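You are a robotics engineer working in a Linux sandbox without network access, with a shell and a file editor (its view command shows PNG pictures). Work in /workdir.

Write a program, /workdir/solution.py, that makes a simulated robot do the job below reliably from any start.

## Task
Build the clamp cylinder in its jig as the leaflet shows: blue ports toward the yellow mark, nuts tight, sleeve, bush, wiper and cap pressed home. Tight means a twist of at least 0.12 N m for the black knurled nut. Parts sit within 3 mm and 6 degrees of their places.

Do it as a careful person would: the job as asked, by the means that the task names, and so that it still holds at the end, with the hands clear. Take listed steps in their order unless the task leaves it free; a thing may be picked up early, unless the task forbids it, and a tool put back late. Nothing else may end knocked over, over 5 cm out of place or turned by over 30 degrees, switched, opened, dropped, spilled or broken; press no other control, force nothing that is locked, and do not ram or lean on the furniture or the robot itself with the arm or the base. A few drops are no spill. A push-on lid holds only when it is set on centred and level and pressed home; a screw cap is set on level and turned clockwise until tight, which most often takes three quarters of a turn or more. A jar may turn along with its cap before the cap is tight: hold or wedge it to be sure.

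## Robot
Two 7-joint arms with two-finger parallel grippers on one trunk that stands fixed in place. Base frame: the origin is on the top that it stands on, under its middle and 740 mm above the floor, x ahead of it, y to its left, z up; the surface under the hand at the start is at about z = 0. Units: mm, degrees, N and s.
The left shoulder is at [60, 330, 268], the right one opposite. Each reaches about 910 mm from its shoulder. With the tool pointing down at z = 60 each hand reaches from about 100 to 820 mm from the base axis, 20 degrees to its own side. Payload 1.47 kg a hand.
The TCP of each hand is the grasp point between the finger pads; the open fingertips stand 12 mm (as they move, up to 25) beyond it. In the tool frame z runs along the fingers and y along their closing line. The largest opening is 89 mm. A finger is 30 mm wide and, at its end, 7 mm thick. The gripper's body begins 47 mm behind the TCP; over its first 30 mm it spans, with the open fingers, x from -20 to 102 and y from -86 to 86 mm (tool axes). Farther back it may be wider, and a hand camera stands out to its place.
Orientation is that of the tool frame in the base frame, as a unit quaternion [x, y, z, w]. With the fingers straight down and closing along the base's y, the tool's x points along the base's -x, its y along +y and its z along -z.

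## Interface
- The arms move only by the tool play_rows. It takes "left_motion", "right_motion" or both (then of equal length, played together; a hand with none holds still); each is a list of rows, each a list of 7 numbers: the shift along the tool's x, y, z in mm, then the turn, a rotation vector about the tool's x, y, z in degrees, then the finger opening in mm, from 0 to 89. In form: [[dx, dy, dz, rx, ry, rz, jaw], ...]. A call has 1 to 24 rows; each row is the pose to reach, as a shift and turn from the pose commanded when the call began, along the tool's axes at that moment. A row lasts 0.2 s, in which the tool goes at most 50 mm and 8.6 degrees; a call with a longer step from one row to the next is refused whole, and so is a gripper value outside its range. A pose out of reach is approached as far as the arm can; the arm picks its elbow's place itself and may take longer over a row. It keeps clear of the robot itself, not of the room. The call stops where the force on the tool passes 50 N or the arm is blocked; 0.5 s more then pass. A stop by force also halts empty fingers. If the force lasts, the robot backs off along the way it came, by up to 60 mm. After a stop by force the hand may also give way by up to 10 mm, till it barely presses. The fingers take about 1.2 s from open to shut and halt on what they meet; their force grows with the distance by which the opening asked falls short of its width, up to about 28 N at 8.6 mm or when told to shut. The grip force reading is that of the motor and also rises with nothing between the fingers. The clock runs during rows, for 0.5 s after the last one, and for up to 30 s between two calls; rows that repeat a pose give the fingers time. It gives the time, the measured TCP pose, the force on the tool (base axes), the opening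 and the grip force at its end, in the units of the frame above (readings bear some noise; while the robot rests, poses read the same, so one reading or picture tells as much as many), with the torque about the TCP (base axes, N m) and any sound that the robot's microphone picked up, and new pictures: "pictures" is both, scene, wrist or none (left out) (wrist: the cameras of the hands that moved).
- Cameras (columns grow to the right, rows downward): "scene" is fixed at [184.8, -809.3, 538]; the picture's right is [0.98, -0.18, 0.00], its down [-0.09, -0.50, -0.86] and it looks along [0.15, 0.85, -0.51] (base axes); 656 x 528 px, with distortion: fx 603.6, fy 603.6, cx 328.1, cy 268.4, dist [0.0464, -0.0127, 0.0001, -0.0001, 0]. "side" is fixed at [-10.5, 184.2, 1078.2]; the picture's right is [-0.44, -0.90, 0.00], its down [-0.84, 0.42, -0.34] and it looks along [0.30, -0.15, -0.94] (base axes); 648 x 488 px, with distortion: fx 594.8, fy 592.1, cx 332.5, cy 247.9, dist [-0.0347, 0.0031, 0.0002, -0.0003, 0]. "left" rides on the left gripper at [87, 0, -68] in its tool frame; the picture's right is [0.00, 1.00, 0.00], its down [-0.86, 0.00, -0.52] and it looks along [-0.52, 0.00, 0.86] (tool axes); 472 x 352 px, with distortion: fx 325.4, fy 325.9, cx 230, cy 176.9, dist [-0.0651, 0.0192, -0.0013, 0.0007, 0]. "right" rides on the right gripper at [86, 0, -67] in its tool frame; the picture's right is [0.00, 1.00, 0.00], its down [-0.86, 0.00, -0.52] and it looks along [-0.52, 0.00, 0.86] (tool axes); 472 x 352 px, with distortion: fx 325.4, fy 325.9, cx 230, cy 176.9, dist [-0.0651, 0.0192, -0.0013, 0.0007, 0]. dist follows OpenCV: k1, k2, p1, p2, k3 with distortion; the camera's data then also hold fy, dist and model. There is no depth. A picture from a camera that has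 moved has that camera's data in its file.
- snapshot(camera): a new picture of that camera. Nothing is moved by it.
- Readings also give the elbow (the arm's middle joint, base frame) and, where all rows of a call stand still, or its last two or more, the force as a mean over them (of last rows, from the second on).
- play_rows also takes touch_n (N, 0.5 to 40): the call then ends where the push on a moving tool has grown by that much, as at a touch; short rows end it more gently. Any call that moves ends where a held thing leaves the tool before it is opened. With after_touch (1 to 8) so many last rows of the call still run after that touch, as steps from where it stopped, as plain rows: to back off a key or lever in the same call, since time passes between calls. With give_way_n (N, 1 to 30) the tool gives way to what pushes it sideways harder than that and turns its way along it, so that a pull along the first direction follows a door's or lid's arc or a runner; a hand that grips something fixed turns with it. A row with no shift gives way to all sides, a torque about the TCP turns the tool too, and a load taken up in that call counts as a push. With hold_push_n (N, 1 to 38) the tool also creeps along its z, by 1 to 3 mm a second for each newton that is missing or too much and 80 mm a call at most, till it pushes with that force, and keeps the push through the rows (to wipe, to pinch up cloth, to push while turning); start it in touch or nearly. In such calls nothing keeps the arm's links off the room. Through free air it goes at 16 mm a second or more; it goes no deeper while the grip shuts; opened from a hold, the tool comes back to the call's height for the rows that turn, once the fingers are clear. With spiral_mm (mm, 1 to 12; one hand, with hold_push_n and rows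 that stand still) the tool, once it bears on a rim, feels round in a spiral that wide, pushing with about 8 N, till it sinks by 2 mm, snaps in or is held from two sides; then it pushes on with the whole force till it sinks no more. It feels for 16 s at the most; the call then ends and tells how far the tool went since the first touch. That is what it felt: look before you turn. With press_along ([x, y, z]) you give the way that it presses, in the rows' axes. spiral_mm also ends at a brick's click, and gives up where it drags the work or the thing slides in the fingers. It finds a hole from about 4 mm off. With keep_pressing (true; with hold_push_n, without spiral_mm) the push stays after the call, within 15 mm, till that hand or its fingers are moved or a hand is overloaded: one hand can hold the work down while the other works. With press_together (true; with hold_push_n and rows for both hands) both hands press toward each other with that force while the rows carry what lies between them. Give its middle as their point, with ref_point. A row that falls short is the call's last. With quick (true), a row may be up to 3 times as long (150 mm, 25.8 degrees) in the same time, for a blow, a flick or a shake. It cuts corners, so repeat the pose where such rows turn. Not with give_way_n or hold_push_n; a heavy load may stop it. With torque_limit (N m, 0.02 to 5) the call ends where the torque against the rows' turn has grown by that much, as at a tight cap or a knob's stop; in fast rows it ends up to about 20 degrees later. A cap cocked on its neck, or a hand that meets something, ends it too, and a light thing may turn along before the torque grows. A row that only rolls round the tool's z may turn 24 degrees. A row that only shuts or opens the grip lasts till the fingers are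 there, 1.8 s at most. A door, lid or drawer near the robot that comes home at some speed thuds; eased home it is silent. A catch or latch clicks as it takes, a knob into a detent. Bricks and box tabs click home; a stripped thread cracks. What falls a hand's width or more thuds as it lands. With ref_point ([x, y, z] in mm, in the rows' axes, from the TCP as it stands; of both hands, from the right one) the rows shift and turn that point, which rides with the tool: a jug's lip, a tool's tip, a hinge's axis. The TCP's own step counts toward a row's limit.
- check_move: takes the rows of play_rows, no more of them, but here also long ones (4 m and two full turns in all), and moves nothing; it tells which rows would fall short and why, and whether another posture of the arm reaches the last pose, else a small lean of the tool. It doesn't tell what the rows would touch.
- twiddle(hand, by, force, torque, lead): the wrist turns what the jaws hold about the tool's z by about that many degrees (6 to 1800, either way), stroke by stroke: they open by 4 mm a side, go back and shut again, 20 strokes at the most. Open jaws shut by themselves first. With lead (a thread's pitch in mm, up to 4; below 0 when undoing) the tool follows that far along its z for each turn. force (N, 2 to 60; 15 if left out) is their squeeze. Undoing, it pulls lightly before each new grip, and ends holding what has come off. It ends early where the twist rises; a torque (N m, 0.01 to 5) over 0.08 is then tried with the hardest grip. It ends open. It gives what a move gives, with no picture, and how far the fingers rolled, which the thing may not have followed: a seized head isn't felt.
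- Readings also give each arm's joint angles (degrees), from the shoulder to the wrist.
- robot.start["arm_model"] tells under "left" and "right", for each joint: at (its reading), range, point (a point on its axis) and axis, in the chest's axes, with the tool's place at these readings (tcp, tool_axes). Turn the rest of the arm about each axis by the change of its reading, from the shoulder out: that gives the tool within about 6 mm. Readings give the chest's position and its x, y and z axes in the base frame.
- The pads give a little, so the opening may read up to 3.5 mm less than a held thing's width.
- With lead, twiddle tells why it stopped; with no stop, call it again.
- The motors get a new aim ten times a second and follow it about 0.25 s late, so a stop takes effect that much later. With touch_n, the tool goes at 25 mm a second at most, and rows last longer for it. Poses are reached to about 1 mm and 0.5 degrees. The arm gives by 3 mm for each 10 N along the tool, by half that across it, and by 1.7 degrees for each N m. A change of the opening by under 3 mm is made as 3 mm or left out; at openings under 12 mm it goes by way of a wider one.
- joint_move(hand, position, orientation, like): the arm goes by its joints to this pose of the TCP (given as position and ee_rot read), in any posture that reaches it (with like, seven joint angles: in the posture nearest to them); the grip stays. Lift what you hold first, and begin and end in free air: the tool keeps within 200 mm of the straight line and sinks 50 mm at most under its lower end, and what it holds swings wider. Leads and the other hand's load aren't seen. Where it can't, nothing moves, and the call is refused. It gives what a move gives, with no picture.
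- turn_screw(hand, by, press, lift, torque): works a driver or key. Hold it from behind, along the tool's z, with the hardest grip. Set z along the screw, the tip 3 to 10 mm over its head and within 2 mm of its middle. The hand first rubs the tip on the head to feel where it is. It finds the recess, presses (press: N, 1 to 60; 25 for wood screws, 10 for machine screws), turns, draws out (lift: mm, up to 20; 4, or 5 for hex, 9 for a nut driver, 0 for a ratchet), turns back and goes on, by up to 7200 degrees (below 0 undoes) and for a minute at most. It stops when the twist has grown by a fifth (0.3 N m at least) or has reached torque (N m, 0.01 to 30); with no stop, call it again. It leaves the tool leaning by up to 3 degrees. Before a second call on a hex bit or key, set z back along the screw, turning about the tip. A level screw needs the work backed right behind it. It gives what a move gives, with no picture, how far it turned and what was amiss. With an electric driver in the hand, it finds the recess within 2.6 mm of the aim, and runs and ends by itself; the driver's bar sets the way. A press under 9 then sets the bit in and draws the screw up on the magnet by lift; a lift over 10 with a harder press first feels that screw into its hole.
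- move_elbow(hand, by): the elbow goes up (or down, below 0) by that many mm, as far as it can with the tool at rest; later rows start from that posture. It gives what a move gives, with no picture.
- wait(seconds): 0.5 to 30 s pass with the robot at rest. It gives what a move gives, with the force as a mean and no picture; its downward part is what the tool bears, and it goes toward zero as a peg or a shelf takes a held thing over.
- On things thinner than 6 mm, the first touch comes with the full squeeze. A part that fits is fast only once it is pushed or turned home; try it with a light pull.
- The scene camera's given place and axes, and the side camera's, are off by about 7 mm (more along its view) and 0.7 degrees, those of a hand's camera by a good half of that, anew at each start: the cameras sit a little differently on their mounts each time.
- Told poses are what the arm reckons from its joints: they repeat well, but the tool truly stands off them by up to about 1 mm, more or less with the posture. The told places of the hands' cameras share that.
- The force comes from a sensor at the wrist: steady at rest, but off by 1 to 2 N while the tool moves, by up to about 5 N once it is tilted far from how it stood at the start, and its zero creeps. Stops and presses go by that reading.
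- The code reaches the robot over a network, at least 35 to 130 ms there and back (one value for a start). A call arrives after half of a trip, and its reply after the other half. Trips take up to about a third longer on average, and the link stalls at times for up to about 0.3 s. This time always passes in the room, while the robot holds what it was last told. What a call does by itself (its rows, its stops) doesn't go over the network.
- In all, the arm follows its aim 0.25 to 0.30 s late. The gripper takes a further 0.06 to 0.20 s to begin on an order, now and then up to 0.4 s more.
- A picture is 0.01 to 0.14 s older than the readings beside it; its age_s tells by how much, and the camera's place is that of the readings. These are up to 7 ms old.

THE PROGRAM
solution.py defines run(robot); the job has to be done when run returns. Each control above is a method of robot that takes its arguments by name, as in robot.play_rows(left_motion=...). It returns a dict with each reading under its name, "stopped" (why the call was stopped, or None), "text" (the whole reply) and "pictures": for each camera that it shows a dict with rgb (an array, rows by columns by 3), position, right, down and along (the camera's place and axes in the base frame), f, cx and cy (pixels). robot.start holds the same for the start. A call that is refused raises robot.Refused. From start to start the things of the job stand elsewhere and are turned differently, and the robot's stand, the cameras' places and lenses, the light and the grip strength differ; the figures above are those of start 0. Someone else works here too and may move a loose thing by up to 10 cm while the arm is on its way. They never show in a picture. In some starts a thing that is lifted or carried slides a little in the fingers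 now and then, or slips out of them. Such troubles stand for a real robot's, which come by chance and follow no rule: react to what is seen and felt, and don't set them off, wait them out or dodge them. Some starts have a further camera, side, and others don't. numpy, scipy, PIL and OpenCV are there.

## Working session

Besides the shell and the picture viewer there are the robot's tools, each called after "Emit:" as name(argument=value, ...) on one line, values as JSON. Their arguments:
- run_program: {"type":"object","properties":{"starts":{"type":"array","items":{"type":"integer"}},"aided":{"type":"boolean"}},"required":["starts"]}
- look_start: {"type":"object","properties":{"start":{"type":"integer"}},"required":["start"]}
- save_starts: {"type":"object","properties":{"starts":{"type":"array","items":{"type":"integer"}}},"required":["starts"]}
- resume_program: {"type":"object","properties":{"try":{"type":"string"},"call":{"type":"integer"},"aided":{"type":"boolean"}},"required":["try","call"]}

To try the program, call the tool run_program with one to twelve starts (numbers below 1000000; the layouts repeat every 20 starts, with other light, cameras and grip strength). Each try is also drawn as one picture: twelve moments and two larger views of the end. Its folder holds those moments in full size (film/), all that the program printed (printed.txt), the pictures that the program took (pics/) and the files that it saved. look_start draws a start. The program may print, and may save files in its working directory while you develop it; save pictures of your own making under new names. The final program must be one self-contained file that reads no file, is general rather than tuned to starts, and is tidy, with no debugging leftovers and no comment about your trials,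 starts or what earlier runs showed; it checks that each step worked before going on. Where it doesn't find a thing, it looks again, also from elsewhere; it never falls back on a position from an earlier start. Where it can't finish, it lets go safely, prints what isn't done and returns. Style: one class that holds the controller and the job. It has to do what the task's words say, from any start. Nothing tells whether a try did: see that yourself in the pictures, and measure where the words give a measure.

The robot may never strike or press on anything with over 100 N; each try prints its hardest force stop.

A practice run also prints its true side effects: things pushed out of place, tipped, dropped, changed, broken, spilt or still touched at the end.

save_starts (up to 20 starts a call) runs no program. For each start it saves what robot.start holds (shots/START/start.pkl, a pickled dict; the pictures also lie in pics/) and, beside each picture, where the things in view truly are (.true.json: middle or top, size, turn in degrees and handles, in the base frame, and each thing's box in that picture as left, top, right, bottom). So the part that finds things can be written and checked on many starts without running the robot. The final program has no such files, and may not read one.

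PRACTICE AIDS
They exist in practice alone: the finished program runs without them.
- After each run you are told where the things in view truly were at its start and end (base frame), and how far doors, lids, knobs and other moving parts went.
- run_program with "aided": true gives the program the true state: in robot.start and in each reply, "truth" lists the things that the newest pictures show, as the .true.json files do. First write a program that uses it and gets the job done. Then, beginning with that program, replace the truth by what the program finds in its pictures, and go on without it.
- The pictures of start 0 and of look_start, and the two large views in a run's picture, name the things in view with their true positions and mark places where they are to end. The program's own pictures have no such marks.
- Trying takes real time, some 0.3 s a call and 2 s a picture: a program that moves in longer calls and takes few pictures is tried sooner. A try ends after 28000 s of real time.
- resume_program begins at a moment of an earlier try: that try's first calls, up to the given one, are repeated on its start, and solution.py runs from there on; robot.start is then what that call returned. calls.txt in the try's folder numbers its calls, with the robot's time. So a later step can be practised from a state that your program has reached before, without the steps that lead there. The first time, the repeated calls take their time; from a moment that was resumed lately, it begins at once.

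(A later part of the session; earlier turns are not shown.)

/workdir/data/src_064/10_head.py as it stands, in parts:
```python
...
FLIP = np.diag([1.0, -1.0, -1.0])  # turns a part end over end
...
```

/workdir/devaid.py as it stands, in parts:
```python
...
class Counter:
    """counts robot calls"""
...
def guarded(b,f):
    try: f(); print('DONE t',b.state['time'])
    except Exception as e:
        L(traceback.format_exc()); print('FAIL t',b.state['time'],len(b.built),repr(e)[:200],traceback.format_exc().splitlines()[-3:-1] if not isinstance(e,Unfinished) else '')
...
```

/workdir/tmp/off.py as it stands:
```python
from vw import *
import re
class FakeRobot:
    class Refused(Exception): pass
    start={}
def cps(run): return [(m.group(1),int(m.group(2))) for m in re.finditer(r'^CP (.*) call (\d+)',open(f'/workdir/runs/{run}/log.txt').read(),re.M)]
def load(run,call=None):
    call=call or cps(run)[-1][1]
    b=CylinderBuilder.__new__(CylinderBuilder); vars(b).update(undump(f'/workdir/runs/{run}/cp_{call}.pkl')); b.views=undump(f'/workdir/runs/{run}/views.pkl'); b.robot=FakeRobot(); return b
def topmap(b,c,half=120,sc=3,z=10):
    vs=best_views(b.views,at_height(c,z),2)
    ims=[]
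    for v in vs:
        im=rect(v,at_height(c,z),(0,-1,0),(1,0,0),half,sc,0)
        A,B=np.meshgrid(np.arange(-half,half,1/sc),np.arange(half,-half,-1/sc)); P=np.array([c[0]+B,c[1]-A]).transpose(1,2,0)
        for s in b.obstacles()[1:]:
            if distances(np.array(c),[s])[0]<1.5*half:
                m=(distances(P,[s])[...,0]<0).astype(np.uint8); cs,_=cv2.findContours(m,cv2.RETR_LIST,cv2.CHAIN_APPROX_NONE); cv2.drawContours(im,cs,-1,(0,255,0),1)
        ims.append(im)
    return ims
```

```bash
cd /workdir && cat tmp/t9.py && cat tmp/t52.py && cat tmp/stress.py && cat tmp/full.py && cat tmp/ev.sh
```

```text
from dv import *
import time,sys
NAME=TNAME
BASES=[prism((60,y),0,0,0,68,0,330) for y in(-330,330)]+[prism((20,0),0,0,0,58,0,300)]
def run(s):
    d=sv(s); t0=time.time()
    F=find_furniture(d['views'],d['jig']); t1=time.time()
    parts=find_parts(d['views'],{n:k.count for n,k in PARTS.items()},F,BASES)
    out=f'{s} t {t1-t0:.0f}+{time.time()-t1:.0f} n{len(parts)}'
    for n,k in PARTS.items():
        T=[t for t in d['things'] if NAME[t['name']]==n]; got=[p for p in parts if p.name==n]
        errs=[min([np.linalg.norm(p.position-t['centre']) for p in got]+[999]) for t in T]
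        tl=[90*(not lie_of(min(got,key=lambda p:np.linalg.norm(p.position-t["centre"])).axes)) for t in T] if got else []
        bad=any((a>45)!=(45<t['tilt']<135) for a,t in zip(tl,T))
        lo=min([p.quality for p in got]+[9])
        if max(errs+[0])>2.5 or bad or lo<0.95: out+=f' |{n} {max(errs+[0]):.1f}{"T!" if bad else ""} q{lo:.2f}'
    dump(f'/workdir/data/inv{s}',(F,parts))
    return out
if __name__=='__main__':
    from multiprocessing import Pool
    cv2.setNumThreads(1)
    with Pool(2) as P:
        for o in P.imap(run,[int(a) for a in sys.argv[1:]] or range(20,40)): print(o,flush=True)
from off import *
import time
def searches(run):
    out=[]
    for m in re.finditer(r'add_parts\(\[(view[\dview,]+)\], \[([^\]]*)\], \[([^\]]*)\]',open(f'/workdir/runs/{run}/log.txt').read()):
        out.append(([int(x) for x in re.findall(r'\d+',m.group(1))],np.array(m.group(2).split(),float),np.array(m.group(3).split(),float)))
    return out
mode=sys.argv[1]
for run in sys.argv[2:]:
    S=searches(run)
    if not S: continue
    b=load(run,cps(run)[0][1]); stock=[(p.name,solids_of(p)) for p in b.loose]
    if mode=='ph': S=S[::2][:4]
    for ks,lo,hi in S:
        ds=[V(run,k) for k in ks]; vs=[d['view'] for d in ds]; d=ds[-1]
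        b.loose,b.built,b.held,b.unseen=d['loose'],d['built'],d['held'],None
        miss=b.missing()
        W=[miss] if mode=='true' else [{n:int(n==name) for n in PARTS} for name in PARTS if not miss[name]]
        for wanted in W:
            if not any(wanted.values()): continue
            known=[p for p in b.loose if wanted['nut'] or wanted[p.name] or not PARTS[p.name].is_ring]
            known=b.arm_bases()+[s for p in known+b.built for s in solids_of(p)]
            E=copies(b.views); hide_solids(E,[s for n,ss in stock if wanted[n] for s in ss],6)
            res=[]
            for e in ((),E):
                t=time.time(); f=find_parts(vs,wanted,b.furniture,known,(lo,hi),e); t=time.time()-t
                txt=[]
                for p in f:
                    T=[x for v in vs for x in (v.truth or []) if TNAME.get(x['name'])==p.name]; err=min([np.linalg.norm(p.position-x['centre']) for x in T]+[99])
                    txt.append(f'{p.name}{p.position.round().tolist()} m{p.match:.2f} q{p.quality:.2f} err{err:.0f}')
                res.append(' '.join(txt) or '-')
            if mode=='true' or res!=['-','-']: print(run,ks[-1],[n for n in wanted if wanted[n]] if mode=='true' else '',' || '.join(res),f'{t:.1f}s',flush=True)
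class Stress(Dev):
    P=0.65
    def go_over(s,options,height):
        options=list(options)
        if s.held and options and s.rng.random()<s.chance:
            s.chance=0.08; hand=s.held.hand; p0=s.aim[hand][0]
            wide=min(OPEN,(60 if s.held.name=='gasket' else s.held.width+14))
            if s.rng.random()<0.5:
                top,_=s.high_over(hand,p0,s.aim[hand][1],s.posture(hand))
                s.move(hand,at_height(p0,p0[2]+s.rng.uniform(0.05,1)*(top[2]-p0[2]))); s.grip(hand,wide)
            else:
                s.rise(hand); a=s.aim[hand][0]; g=at_height(options[0].position,a[2]); d=apart(a,g); f=s.rng.uniform(0,max(d-150,1))/d
                s.move(hand,a+f*(g-a)); s.jaw[hand]=wide; s.move(hand,a+min(f+130/d,1)*(g-a),step=45)
            L('      INJECTED LOST',s.state['time'],s.held.name,s.pose(hand)[0])
            raise Lost
        return super().go_over(options,height)
    def run_down(s,nut): nut.position=nut.position+UP*6
    def tighten_all(s): pass
    def build(s):
        s.rng=np.random.default_rng(int(s.robot.start['pictures']['scene']['rgb'].sum())); s.chance=0.05
        s.take_stock(); s.clear_jig()
        for step in STEPS[:10]+STEPS[14:]+STEPS[10:14]:
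            s.chance=s.P*(0.6 if step.name=='nut' else 1)
            try: s.install(step)
            except Unfinished as e:
                L('STEP FAILED',step.name,e); print('FAILED',e,round(s.state['time']))
                if s.held: s.let_go_safely()
                if step.name in('end cover','piston rod','barrel','rod cover'): raise
                s.built.append(s.free_seats(step)[0]); s.loose=[p for p in s.loose if p.name!=step.name or step.name in('nut','gasket')]
            s.done+=1
    def cp(s,name):
        r=vars(s).pop('rng'); super().cp(name); s.rng=r
def run(robot):
    b=Stress(Counter(robot))
    guarded(b,b.run)
    s=robot.snapshot(camera='scene')
def run(robot):
    b=Dev(Counter(robot))
    guarded(b,b.run)
    s=robot.snapshot(camera='scene')
#!/bin/bash
# unusual events of runs
for d in "$@"; do echo "== $d"; awk '/^CP /{step=$2" "$3} /LOST|FAILED|pick -> False|put_aside\(|nudge\(|search\(|free_up\(|measure False|insert -> None|sits -> False|-> None$|Traceback|lose_sight/{ sub(/^ +/,""); print "["step"] "substr($0,1,130)}' /workdir/runs/$d/log.txt | grep -v "^\[ \] search"; done
```

```bash
cd /workdir && cat devaid.py && (cd tmp && nohup python3 t9.py > t9.out 2>&1 &) ; for s in 21 23 30; do grep ^CP runs/063_start$s/log.txt | tr '\n' ';'; echo; done; tmp/ev.sh 063_start21 | grep -i wiper
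```

```text
import pickle, time, sys, traceback, os
np.set_printoptions(precision=1,suppress=True,linewidth=200)
class _P(pickle.Pickler):
    def reducer_override(self,o):
        if isinstance(o,SimpleNamespace):
            d=dict(vars(o))
            if 'image' in d:
                d['scale']=max(1,d['image'].max()/255); d['image']=cv2.imencode('.png',(d['image']/d['scale']).round().astype(np.uint8),[cv2.IMWRITE_PNG_COMPRESSION,1])[1]; d.pop('blocked',None)
            return (SimpleNamespace,(),d)
        return NotImplemented
def dump(name,obj):
    with open(name+'.pkl','wb') as f: _P(f).dump(obj)
def undump(path):
    made=[]
    def mk():
        made.append(Record()); return made[-1]
    class U(pickle.Unpickler):
        def find_class(self,m,n): return mk if n=='SimpleNamespace' else super().find_class(m,n)
    o=U(open(path,'rb')).load()
    for v in made:
        if hasattr(v,'image'):
            v.image=v.image.astype(np.float32) if v.image.ndim==3 else cv2.imdecode(v.image,1).astype(np.float32)*np.float32(v.scale)
            if not hasattr(v,'blocked'): v.blocked=finger_mask(v)
    return o
def L(*a):
    with open('log.txt','a') as f: print(*a,file=f)
def show(b,h,tag=''):
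    l=b.state; p,R=b.pose(h)
    L('   ',tag,'t',l['time'],p,'e',(p-b.aim[h][0]).round(1),'F',l[h+'_force'],'T',l[h+'_ft_torque'],'w',l[h+'_grip_width'],(l['stopped'] or '')[:60])
class Counter:
    """counts robot calls"""
    def __init__(s,r,n=0): s._r=r; s.n=n; s.start=r.start; s.Refused=r.Refused
    def __getattr__(s,k):
        f=getattr(s._r,k)
        def g(**a):
            s.n+=1
            try: return f(**a)
            except s.Refused as e:
                L('      REFUSED',k,str(e)[:110]); raise
        return g
TNAME={'end cover':'end cover','piston rod':'piston rod','black gasket':'gasket','blue piston seal':'blue seal','white guide ring':'white ring','dark piston plate':'piston plate','cylinder barrel':'barrel','rod cover':'rod cover','brass cushion sleeve':'sleeve','bronze rod bush':'bush','green wiper ring':'wiper','red thread cap':'cap','black knurled nut':'nut'}
def brief(a):
    if isinstance(a,SimpleNamespace):
        if hasattr(a,'image'): return f'view{getattr(a,"k","")}'
        if hasattr(a,'lean'): return f'grasp({getattr(a,"hand","")} yaw{a.yaw:.0f} lean{a.lean} aside{a.aside} d{a.depth:.1f} o{a.opening} c{a.cost:.1f})'
        if hasattr(a,'name') and hasattr(a,'position'): return f'{a.name}@{a.position} z{a.axes[:,2].round(2).tolist()}'
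        if hasattr(a,'name'): return a.name
        return '{'+' '.join(f'{k}={brief(v)}' for k,v in vars(a).items() if k not in('axes','posture','seat','views'))+'}'
    if callable(a): return 'fn'
    if isinstance(a,(list,tuple)): return '['+','.join(map(brief,a[:4]))+']'
    if isinstance(a,(float,np.floating)): return f'{a:.2f}'
    if isinstance(a,np.ndarray) and a.size>7: return 'arr'
    return str(a)
QUIET={'call','pose','force','opening','play','move','shift','grip','posture','carried','high_over','rise','view_of','look','on_jig','arm_bases','things','obstacles','missing','seat','ways_to_seat','ways_aside','in_reach','arm_model','joint_move','swing','still_held','build','roll','doubt','go_over','grasp_to_move','shielded','run','free_seats','seen_by','see_held','lost_part','seat_below','spot_costs','ways_to_drag'}
LAST={}
def _spy(name,f):
    def g(*a,**k):
        r=f(*a,**k); LAST[name]=(a,r); return r
    return g
refit=_spy('refit',refit); shows_in_place=_spy('shows',shows_in_place)
class Dev(CylinderBuilder):
    stack=[]; nview=0; keep=True; cpu=0
    def call(s,control,**k):
        try: r=super().call(control,**k)
        except Lost:
            L('      LOST',s.state['time'],control,s.state['stopped'],s.held.name,s.pose(s.held.hand)[0],s.opening(s.held.hand),s.state.get('heard')); raise
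        if r.get('heard'): L('      HEARD',r['time'],r.get('heard'))
        if r.get('stopped') and 'as much as was asked' not in r['stopped'] : L('      STOPPED',r['time'],control,r['stopped'][:100])
        return r
    def look(s,camera):
        r=s.robot.snapshot(camera=camera); v=s.view_of(r['pictures'][camera],camera)
        v.truth=r.get('truth'); v.tag='/'.join(s.stack); v.time=s.state['time']; v.k=Dev.nview; Dev.nview+=1
        v.step=len(s.built); s.last_view=v
        if s.keep and 'survey' not in s.stack:
            os.makedirs('v',exist_ok=True)
            dump(f'v/{v.k:03d}',dict(view=v,held=s.held,loose=[Record(**{**vars(p),'views':[]}) for p in s.loose],built=s.built,jig=s.jig,jig_by=s.jig_by,floors=s.furniture.floors))
            T=''
            if v.truth and s.jig:
                T=' '.join(f"{TNAME.get(t['name'],t['name'])[:7]}{(np.array(t['centre'])-s.jig.middle).round(1).tolist()}t{t['tilt']:.0f}" for t in v.truth if apart(t['centre'],s.jig.middle)<45 and (t['centre'][2]>100 or s.built and TNAME.get(t['name'])==s.built[-1].name))
            L('  '*len(s.stack)+f'look {v.k} {camera}',T)
        return v
    def cp(s,name):
        d={k:v for k,v in vars(s).items() if k not in('robot','views','last_view')}
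        d['state']={k:v for k,v in d['state'].items() if k!='pictures'}
        dump(f'cp_{s.robot.n}',d); L('CP',name,'call',s.robot.n,'t',s.state['time'])
        if not os.path.exists('views.pkl'): dump('views',s.views)
    def clear_jig(s):
        s.cp('clear'); return super().clear_jig()
    def install(s,step):
        s.cp(step.name); return super().install(step)
def _wrap(name):
    f=getattr(Dev,name)
    def g(s,*a,**k):
        quiet='survey' in s.stack or name in('come_down','park','feel','measure','follow_slide','sight','let_go','lower','look_at','push_down')
        ind='  '*len(s.stack)
        if not quiet: L(f'{ind}{name}({", ".join(map(brief,a))}) t{s.state["time"]:.0f}')
        if name=='follow_slide': s.nom=s.held.position.copy(),s.held.axes.copy()
        s.stack.append(name); c=time.process_time()
        try: r=f(s,*a,**k)
        finally: s.stack.pop()
        if name=='feel': show(s,a[0],ind+f'feel->{r} to {a[1]}')
        elif name=='measure':
            T=[t for t in (a[1].truth or []) if TNAME.get(t['name'])==a[0].name]; e=min([a[0].position-t['centre'] for t in T]+[np.full(3,99.)],key=np.linalg.norm)
            L(ind+'measure',r,brief(a[0]),f'm{LAST["refit"][1].match:.2f} n{LAST["refit"][1].seen} err',e)
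        elif name=='sight':
            T=[t for t in s.last_view.truth or [] if TNAME.get(t['name'])==a[1].name]; t=min(T,key=lambda t:np.linalg.norm(t['centre']-a[1].position),default=None)
            L(ind+'SIGHT',a[1].name,'v',s.last_view.k,' | '.join(f'm{F.match:.2f} t{F.tilt:.0f} {F.position-a[1].position}' for F in [LAST['shows'][0][1]]+[r]*(r is not None and r is not LAST['shows'][0][1])),'true',t and (t['centre']-a[1].position),t and t['tilt'],'->',r and (r.amiss,round(r.tilt)))
        elif name=='follow_slide':
            h=s.held; L(ind+'SLIDE',h.name,'w',h.width,s.opening(h.hand),(h.position-s.nom[0]),Rotation.from_matrix(h.axes@s.nom[1].T).as_rotvec(degrees=True))
        elif name=='come_down' and not r: L(ind+'come_down FAILED',a[0],a[1])
        elif not quiet and (r is not None): L(f'{ind}{name} -> {brief(r)} cpu{time.process_time()-c:.1f}')
        return r
    setattr(Dev,name,g)
for _n,_f in list(vars(CylinderBuilder).items()):
    if callable(_f) and not _n.startswith('_') and _n not in QUIET: _wrap(_n)
def restore(robot,folder,call,cls=None):
    cls=cls or Dev
    b=cls.__new__(cls); vars(b).update(undump(f'/workdir/runs/{folder}/cp_{call}.pkl')); b.views=undump(f'/workdir/runs/{folder}/views.pkl')
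    b.robot=Counter(robot,call); b.state.update(robot.start); return b
def guarded(b,f):
    try: f(); print('DONE t',b.state['time'])
    except Exception as e:
        L(traceback.format_exc()); print('FAIL t',b.state['time'],len(b.built),repr(e)[:200],traceback.format_exc().splitlines()[-3:-1] if not isinstance(e,Unfinished) else '')
def resume(robot,cls=None):
    """restores the checkpoint that fits robot.start"""
    import glob,re
    t=robot.start['time']
    for f in sorted(glob.glob('/workdir/runs/*/log.txt'))[::-1]:
        for m in re.finditer(r'^CP (.*) call (\d+) t ([\d.]+)',open(f).read(),re.M):
            if abs(float(m.group(3))-t)<6:
                folder=f.split('/')[-2]
                if not os.path.exists(f'/workdir/runs/{folder}/cp_{m.group(2)}.pkl'): continue
                s=undump(f'/workdir/runs/{folder}/cp_{m.group(2)}.pkl')['state']
                if all(np.linalg.norm(np.array(s[h+'_position'])-robot.start[h+'_position'])<4 for h in HANDS):
                    print('resumed',folder,m.group(1),m.group(2)); return restore(robot,folder,int(m.group(2)),cls)
    raise RuntimeError('no checkpoint')
def tail(n=60,w=170):
    import re
    print('\n'.join(re.sub(r' T \[[^]]*\]','',re.sub(' +',' ',l))[:w] for l in open('log.txt').read().splitlines()[-n:]))
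CP clear call 42 t 65.6;CP end cover call 63 t 100.1;CP gasket call 97 t 145.4;CP piston rod call 142 t 209.5;CP blue seal call 185 t 269.3;CP white ring call 268 t 402.6;CP piston plate call 340 t 516.3;CP sleeve call 367 t 559.4;CP barrel call 429 t 656.6;CP gasket call 518 t 832.6;CP rod cover call 587 t 949.3;CP bush call 668 t 1049.5;CP wiper call 730 t 1143.8;CP cap call 832 t 1306.1;CP nut call 932 t 1466.0;CP nut call 1089 t 1692.8;CP nut call 1140 t 1768.2;CP nut call 1221 t 1922.2;
CP clear call 36 t 41.0;CP end cover call 36 t 41.0;CP gasket call 153 t 218.1;CP piston rod call 216 t 309.9;CP blue seal call 262 t 376.4;CP white ring call 401 t 583.5;CP piston plate call 559 t 832.9;CP sleeve call 609 t 904.1;CP barrel call 652 t 970.5;CP gasket call 679 t 1009.9;CP rod cover call 728 t 1080.5;CP bush call 758 t 1124.7;CP wiper call 847 t 1261.6;CP cap call 941 t 1392.8;CP nut call 1030 t 1528.9;CP nut call 1079 t 1589.2;CP nut call 1114 t 1633.0;CP nut call 1186 t 1759.3;
CP clear call 36 t 38.0;CP end cover call 55 t 85.8;CP gasket call 107 t 156.4;CP piston rod call 155 t 225.3;CP blue seal call 183 t 270.4;CP white ring call 234 t 344.7;CP piston plate call 260 t 382.0;CP sleeve call 332 t 477.9;CP barrel call 372 t 546.5;CP gasket call 442 t 649.7;CP rod cover call 489 t 721.8;CP bush call 545 t 797.2;CP wiper call 586 t 861.8;CP cap call 678 t 1002.6;CP nut call 766 t 1132.4;CP nut call 876 t 1300.3;CP nut call 961 t 1427.7;CP nut call 1041 t 1575.5;
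[wiper call] INJECTED LOST 1170.3 wiper [354.8 109.4 236.4]
[wiper call] search([354.7 109.4 213.2], fn, [view0,view1,view2,view3]) t1170
[wiper call] pick -> False cpu1.8
[wiper call] STEP FAILED wiper the wiper did not snap home
```

```bash
cd /workdir && cat src/50_planning.py
```

```text
# ---------------------------------------------------------------- planning grips
#
# The hand always comes down and goes up vertically, so only its lowest pose has to be clear.

ROOMY = 6.0  # more clearance than this is of no further use
TIGHT = 1.5  # the least clearance to plan with
SNUG = 0.2  # the least clearance to feel the way with, where nothing else is left
LEANS = (0, 15, -15, 30, -30, -40, 50)
NO_GRASP = (None, 0, 0)  # among a part's failures (hand, yaw, lean): no grasp was found

# How each part is held: the height of the pads' middle on it, its width there,
# how far the fingertips may reach beyond, and the opening that is asked for.
GRIPS = {
    "end cover": (95, 68, 14, 58),
    "gasket": (2, 52, 7.5, 26),
    "piston rod": (97, 12, 12, 0),
    "blue seal": (3, 39, 5.5, 31),
    "white ring": (3, 39, 5.5, 30),
    "piston plate": (3, 38, 5.5, 29),
    "sleeve": (7, 20, 5, 11),
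    "barrel": (51, 47, 5, 38),
    "rod cover": (19, 58, 6.5, 49),
    "nut": (10, 16, 6.5, 7),
    "bush": (18, 26, 4, 17),
    "wiper": (5, 23, 3.5, 14),
    "cap": (10, 16, 5, 7),
}
OTHER_GRIPS = {  # for parts that lie (0) or stand on their heads (-1)
    ("piston rod", 0): (70, 12, 8, 0),
    ("rod cover", -1): (14, 58, 6.5, 49),
    ("bush", -1): (14, 26, 4, 17),
    ("cap", -1): (5, 16, 4, 7),
    ("nut", -1): (5, 16, 4, 7),
}


def shell(xs, ys, zs, gap):
    """Points on the faces of a box."""
    steps = [np.linspace(low, high, math.ceil(abs(high - low) / gap) + 1) for low, high in (xs, ys, zs)]
    points = box(*steps)
    return points[np.any((points == points.min(0)) | (points == points.max(0)), axis=1)]


GRIPPER_BODY = np.vstack([shell((-24, 32), (-56, 56), (-75, -45), 9), shell((-36, 36), (-56, 56), (-150, -75), 12),
                          shell((-61, -36), (-40, 40), (-126, -79), 12), shell((36, 70), (-19, 19), (-120, -76), 9),
                          shell((70, 115), (-19, 19), (-115, -63), 9),
                          *(circle(50, z, 20) for z in range(-165, -290, -20))])


def gripper_points(opening):
    """Points on the outside of the hand, in the tool frame."""
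    pad, tip = opening / 2, finger_reach(opening)
    knuckle = 55 + 34 * opening / OPEN
    finger = [shell((-15, 15), (pad, pad + 8.2), (tip - 24, tip), 5),
              shell((-15, 15), (pad + 1.8, pad + 8.2), (tip - 60, tip - 24), 6),
              shell((-9, 9), (pad + 8.2, pad + 14.3), (tip - 36, tip - 12), 6.2)]
    for share in np.linspace(0, 1, 7):
        outer, level = pad + 16 + share * (knuckle - pad - 16), (tip - 36) * (1 - share) - 48 * share
        finger.append(box(np.linspace(-17, 17, 5), np.linspace(pad + 8, outer, 4), [level]))
    finger = np.vstack(finger + [shell((-17, 17), (50, knuckle), (-90, -48), 11)])
    return np.vstack([finger, finger * [1, -1, 1], GRIPPER_BODY])


def clearance(points, positions, frames, solids, most=ROOMY):
    """How far the points stay off the solids in each pose; a gap above a solid counts threefold."""
    result = np.full(len(positions), most, np.float32)
    cloud = points.astype(np.float32) @ frames.transpose(0, 2, 1).astype(np.float32)
    cloud = (cloud + positions[:, None].astype(np.float32)).reshape(-1, 3)
    owner = np.repeat(np.arange(len(positions)), len(points))
    near = distances(positions, solids).min(0) < np.linalg.norm(points, axis=1).max() + most
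    for solid in sorted(np.array(solids)[near].tolist(), key=lambda solid: -solid[7]):
        low = cloud[:, 2] < solid[7] + most / 3
        if not low.all():
            cloud, owner = cloud[low], owner[low]
        gaps = np.maximum(distances(cloud, [solid])[:, 0], 3 * (cloud[:, 2] - solid[7]))
        np.minimum.at(result, owner[gaps < most], gaps[gaps < most])
    return result


def crowding(gaps, least=TIGHT):
    """The cost of working with so little clearance."""
    return np.where(gaps < least, np.inf, ((ROOMY - gaps) / 3) ** 2 + 10 * np.maximum(TIGHT - gaps, 0))


def pinched_rods(cover):
    """The two tie rods by which to take an end cover that lies: the upper ones, or those at its sides."""
    rods = np.array(sorted(TIE_RODS @ cover.axes.T, key=lambda rod: -rod[2]))
    return min((rods[:2], rods[1:3]), key=lambda pair: abs(unit(pair[0] - pair[1])[2]))


def grip_for(part):
    if part.name == "end cover" and not lie_of(part.axes):
        width = round(apart(*pinched_rods(part))) + 5
        return 72, width, 15, width - 10
    return OTHER_GRIPS.get((part.name, lie_of(part.axes)), GRIPS[part.name])


def closing_lines(part, spare):
    """(camera yaw, width) of the ways to close on a part; with `spare`, also rough ones askew."""
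    width, kind = grip_for(part)[1], PARTS[part.name]
    if is_askew(part):
        offsets = (0, 20, -20) if spare else (0,)
        return [(bearing(part.axes[:, 2]) + turn + offset, width) for turn in (0, 180) for offset in offsets]
    if not lie_of(part.axes):
        turns = range(0, 360, 10 if spare and kind.height < 25 else 180)
        return [(bearing(part.axes[:, 2]) + turn, round(np.abs(heading(turn)) @ [width, kind.height, 0]))
                for turn in turns]
    first = bearing(part.axes[:, 0]) + 45 * (part.name == "end cover")
    return [(first + turn, width) for turn in range(0, 360, kind.period or 15)]


def grip_point(part):
    """Where the pads' middle is to be."""
    point = part.position + part.axes[:, 2] * (grip_for(part)[0] - PARTS[part.name].height / 2)
    return point + pinched_rods(part).mean(0) if part.name == "end cover" and not lie_of(part.axes) else point


def grasp_pose(part, grasp):
    """The tool's pose that takes the part, as it lies, with that grasp."""
    axes = tool_axes(grasp.yaw, grasp.lean)
    return grip_point(part) - axes @ [grasp.aside, 0, finger_reach(grasp.closed) - grasp.depth], axes


def list_grasps(part, floors, solids, spare=False):
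    """All ways to take a part that keep the hand clear of the solids, the best first."""
    point, (_, usual, deepest, squeeze) = grip_point(part), grip_for(part)
    height = point[2] - ground_under(point, floors)
    flat = height < 5 and not is_askew(part)  # the fingertips have to go right down to the ground
    asides = (0, 6, -6, 10, -10) + (13, -13) * spare
    grasps = []
    for yaw, width in closing_lines(part, spare):
        closed = squeeze if part.name == "gasket" else width
        for lean, aside in itertools.product([0] if flat else LEANS, asides):
            rise, fall = math.sin(math.radians(lean)), math.cos(math.radians(lean))
            most = min(deepest, (height - 2 - 15 * abs(rise) - aside * rise) / fall)
            cost = abs(lean) / 30 + (aside / 9) ** 2 + (width - usual) / 3
            grasps += [Record(yaw=yaw, lean=lean, aside=aside, depth=depth, width=width, closed=closed, flat=flat,
                              opening=width + 2 * gap, cost=cost + (deepest - depth) / deepest)
                       for depth in {most, min(most, 3.5)} if flat or depth >= 2.5 for gap in (6, 3)]
    for grasp in grasps:
        grasp.position, grasp.axes = grasp_pose(part, grasp)
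    for opening, closed in {(grasp.opening, grasp.closed) for grasp in grasps}:
        group = [grasp for grasp in grasps if (grasp.opening, grasp.closed) == (opening, closed)]
        poses = np.array([g.position for g in group]), np.array([g.axes for g in group])
        gaps = np.minimum(clearance(gripper_points(opening), *poses, solids + solids_of(part)),
                          clearance(gripper_points(closed)[:-len(GRIPPER_BODY)], *poses, solids))
        for grasp, cost in zip(group, crowding(gaps, SNUG if NO_GRASP in part.failures else TIGHT)):
            grasp.cost += cost
    return sorted((grasp for grasp in grasps if np.isfinite(grasp.cost)), key=lambda grasp: grasp.cost)


def held_as(part, position, axes, width):
    """A part as the tool at that pose holds it: in the tool frame."""
    return Record(name=part.name, position=axes.T @ (part.position - position), axes=axes.T @ part.axes,
                  width=width, either_end=part.either_end)


def frames_for(held, direction, yaws):
    """Tool frames that point the held part's axis upward (1), downward (-1) or level (0).

    The closing line stays level, across each of the yaws.
    """
    axis = held.axes[:, 2]
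    if abs(axis[1]) > (0.2 if direction else 0.95):
        leans = [] if direction else [0, 15, -15]
    else:
        upright = math.degrees(math.atan2(axis[0], -axis[2]))
        leans = [wrap(upright + turn) for turn in {1: [0], -1: [180], 0: [90, -90]}[direction]]
    return [tool_axes(yaw, lean) for lean in leans if abs(lean) < 105 for yaw in yaws]


def next_lies(name, lie):
    """The lies in which to set a part down that lay so, the best first: each is a step nearer to its seat."""
    if PARTS[name].is_ring and lie >= 0:
        return [1]
    if lie == 0:
        return [1, 0] if PARTS[name].radius > 20 else [0, 1]
    return [1, 0] if lie > 0 else [0, -1]


def squared(axes, held, seat):
    """The tool axes nearest to the given ones that hold the part square to its seat."""
    if PARTS[held.name].period:
        return seat.axes @ held.axes.T
    return Rotation.align_vectors(UP, axes @ held.axes[:, 2])[0].as_matrix() @ axes


def list_releases(held, frames, middle, solids, drops, least):
    """Ways to let go of the held part over a place, each as low as the hand stays clear, the best first."""
    if not frames:
        return []
    frames = np.array(frames)
    positions = middle - frames @ held.position
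    opening = (GRIPS["gasket"][1] if held.name == "gasket" else round(held.width) + 1) + 7
    points = np.vstack([gripper_points(opening), gripper_points(held.width)[:-len(GRIPPER_BODY)]])
    costs = np.array([crowding(clearance(points, positions + UP * drop, frames, solids), least) + drop / 6
                      for drop in drops])
    costs += 1.5 * np.maximum(-frames[:, 2, 0] - 0.5, 0)  # the camera had better not hang low
    releases = [Record(position=position + UP * drops[k], axes=axes, drop=drops[k], cost=cost[k], opening=opening)
                for position, axes, cost, k in zip(positions, frames, costs.T, costs.argmin(0))]
    return sorted((release for release in releases if np.isfinite(release.cost)), key=lambda r: r.cost)


def list_drags(part, path, solids):
    """Ways to draw a low part that far along the bench, with the shut fingers pressing on its top."""
    kind, fingers = PARTS[part.name], gripper_points(0)
    hull = cylinder(kind.radius * (1.3 if kind.period else 1), -kind.height / 2, kind.height / 2, 12) @ part.axes.T
    shifts = np.linspace(0, 1, 8)[:, None] * path
    gaps = clearance(hull, part.position + shifts, np.array([np.eye(3)] * len(shifts)), solids[1:])
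    if gaps.min() < min(gaps[0], 3) - 1 or (lie_of(part.axes) and kind.height > 30):
        return []
    rolling = 0 if lie_of(part.axes) else 2 * np.linalg.norm(np.cross(unit(path), part.axes[:, 2]))
    drags = []
    for turn, lean in itertools.product(range(0, 360, 90), LEANS):
        axes = tool_axes(bearing(path) + turn, lean)
        position = part.position - axes @ [-15 * np.sign(lean), 0, finger_reach(0)]
        gap = clearance(fingers, position + shifts, np.array([axes] * len(shifts)), solids[1:]).min()
        drags.append(Record(position=position, axes=axes, path=path, cost=crowding(gap) + abs(lean) / 30 + rolling))
    return [drag for drag in drags if np.isfinite(drag.cost)]


HAND_CORNERS = np.vstack([box((-15, 15), (-50, 50), [20]), box((-20, 20), (-85, 85), (-40, -90)),
                          box((-60, 115), (-20, 20), (-65, -120)), box((-36, 36), (-55, 55), [-150])])


def postures_for(arm, positions, frames, seeds=None):
    """Joint angles for each pose, their cost (inf where the robot is in its own way) and the joints' places."""
    angles, costs, joints = inverse_kinematics(arm, positions, frames, seeds)
    hand = HAND_CORNERS @ frames.transpose(0, 2, 1) + positions[:, None]
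    wrist = np.concatenate([joints[:, 5:], joints[:, 6:] - 97 * frames[:, None, :, 2]], 1)
    columns = arm.point[0, :2], arm.point[0, :2] * [1, -1]
    for points, column, least in ((hand, columns[0], 72), (hand, columns[1], 135), (wrist, columns[1], 205)):
        spare = np.linalg.norm(points[..., :2] - column, axis=2).min(1) - least
        costs = np.where(spare < 0, np.inf, costs + np.maximum(30 - spare, 0) / 15)
    stretch = np.linalg.norm(joints[:, 5] - joints[:, 1], axis=1)
    return angles, costs + np.maximum(stretch - 580, 0) / 40 + np.maximum(-30 - angles[:, 5], 0) / 15, joints


def reach_costs(arm, stations, solids):
    """How hard it is for an arm to work at each station and a little above it, and its postures there."""
    positions, frames = np.array([s.position for s in stations]), np.array([s.axes for s in stations])
    angles, costs, joints = postures_for(arm, positions, frames)
    costs = np.maximum(costs, postures_for(arm, positions + UP * 70, frames, angles)[1])
    links = np.concatenate([joints[:, 3:-1] + share * np.diff(joints[:, 3:], axis=1) for share in (0, 0.3, 0.6)], 1)
    gaps = np.maximum(distances(links, solids), links[..., 2:] - np.array(solids)[:, 7]).min((1, 2))
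    return np.where(gaps < 62, np.inf, costs), angles


# ---------------------------------------------------------------- the leaflet's steps

def make_step(name, foot, entry, fall=0, least_fall=0, slack=4.5, pressed=False):
    """A part's foot comes to rest at `foot` and first meets the work at `entry`.

    It may slide down the last `fall` mm by itself, where the hand can't follow,
    and counts as gone in where the hand stops less than `slack` above its goal.
    """
    drops = tuple(range(least_fall, fall + 1, 2))
    return Record(name=name, foot=foot, entry=entry, drops=drops, slack=slack, pressed=pressed)


TIE_ROD_TOP, ROD_TOP = 127, 154
NUT_CAUGHT = 128.0  # the middle of a nut that rests on the start of its thread
STEPS = [
    make_step("end cover", 10, 22),
    make_step("gasket", 30, TIE_ROD_TOP, 50),
    make_step("piston rod", 27, TIE_ROD_TOP, slack=10),
    make_step("blue seal", 44, ROD_TOP, 56),
    make_step("white ring", 50, ROD_TOP, 56),
    make_step("piston plate", 56, ROD_TOP, 56),
    make_step("sleeve", 62.5, ROD_TOP, 56, pressed=True),
    make_step("barrel", 34, ROD_TOP, 16),
    make_step("gasket", 90, ROD_TOP, 16),
    make_step("rod cover", 85, ROD_TOP),
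    *[make_step("nut", 112, TIE_ROD_TOP, 2, least_fall=2, slack=8)] * 4,
    make_step("bush", 100, ROD_TOP, 30, pressed=True),
    make_step("wiper", 123, ROD_TOP, 16, slack=13, pressed=True),
    make_step("cap", 141, ROD_TOP, 4, slack=6, pressed=True),
]

# Where to try next when a part is held up: toward the camera, and along the closing line.
FEELS = ((1.3, 0), (-1.3, 0), (0, 1.2), (0, -1.2), (2.6, 0), (-2.6, 0), (1.4, 1.4), (-1.4, -1.4), (1.4, -1.4),
         (-1.4, 1.4), (0, 2.4), (0, -2.4), (3.8, 0), (-3.8, 0))


def find_seated(view, step, home, home_axes):
    """The pose in which the view shows the step's part at or over its place, and whether it is amiss; or None."""
    kind, is_nut = PARTS[step.name], step.name == "nut"

    def best(guesses, spread):
        return max((fit_part([view], step.name, home + shift, axes, spread) for shift, axes in guesses),
                   key=lambda found: found.match)

    rises = (0, NUT_CAUGHT - home[2]) if is_nut else (0,)
    found = best([(UP * rise, home_axes) for rise in rises], (1, 1, 0.7, 1, 1, 2 * bool(kind.period)))
    if kind.is_ring and not step.pressed:
        hangs = [(10, 4.5, 3)] if step.name == "gasket" else [(24, 7, 1.5), (9, 4, 0.5)]
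        cocked = best([(UP * rise + off * heading(low), lying(low, tilt - 90))
                       for tilt, rise, off in hangs for low in range(0, 360, 45)], (1.5, 1.5, 1.5, 4, 4, 0))
        found = cocked if cocked.match > found.match + 0.1 and cocked.tilt > 5 else found
    if not shows_in_place(view, found):
        most = min(step.entry - step.foot + 4, view.origin[2] - home[2] - 40)  # seen edge on, any line would fit
        found = best([(UP * rise, home_axes) for rise in np.arange(6, max(most, 7), 4)],
                     (2, 2, 1.5, 3, 3, 3 * bool(kind.period)))
        is_threaded = found.position[2] - kind.height / 2 < step.entry - 10
        found.amiss = not (step.pressed and is_threaded)  # the press takes it the rest of the way
        return found if shows_in_place(view, found) and (found.match > 0.6 or not found.amiss) else None
    uncaught = is_nut and found.position[2] < (NUT_CAUGHT + home[2]) / 2
    turned_away = kind.period > 0 and shows_mark([view], found, found.axes) is False
    found.amiss = uncaught or turned_away
    return found
```

```bash
cd /workdir && cat > tmp/flip.py <<'EOF'
class Flip(Dev):
    def install(s,step):
        if step.name=='wiper':
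            for p in s.loose:
                if p.name=='wiper': p.axes=p.axes@FLIP; L('   INJECTED FLIP')
        return super().install(step)
def run(robot):
    b=Flip(Counter(robot))
    guarded(b,b.run)
    s=robot.snapshot(camera='scene')
EOF
sleep 200; cat tmp/t9.out
```

```text
20 t 1+8 n17
21 t 1+8 n17
22 t 1+8 n17
23 t 1+8 n17 |piston rod 1.1 q0.94
24 t 1+12 n17 |blue seal 2.8 q1.43
25 t 1+9 n17 |piston rod 4.3 q0.95 |sleeve 2.6 q1.18
26 t 1+10 n17
27 t 2+9 n17
28 t 1+8 n17 |piston rod 3.7 q0.93
29 t 1+8 n17 |sleeve 0.9 q0.80
30 t 1+10 n17 |end cover 2.6 q1.08 |piston rod 2.3 q0.95 |nut 2.8 q1.27
31 t 1+11 n17 |barrel 2.6 q1.41 |blue seal 2.5 q1.43
32 t 1+9 n17 |white ring 2.8 q1.32
33 t 1+8 n17
34 t 1+17 n17 |piston rod 3.9 q1.19 |nut 1.4 q0.93
35 t 1+9 n17
36 t 2+11 n17 |barrel 2.5 q1.21
37 t 1+10 n17 |end cover 1.1 q0.91 |white ring 3.2 q1.35 |bush 2.5 q1.21 |cap 0.5 q0.94 |sleeve 2.8 q1.13 |nut 2.1 q0.81
38 t 1+11 n17
39 t 1+11 n17 |end cover 2.6 q1.04
```

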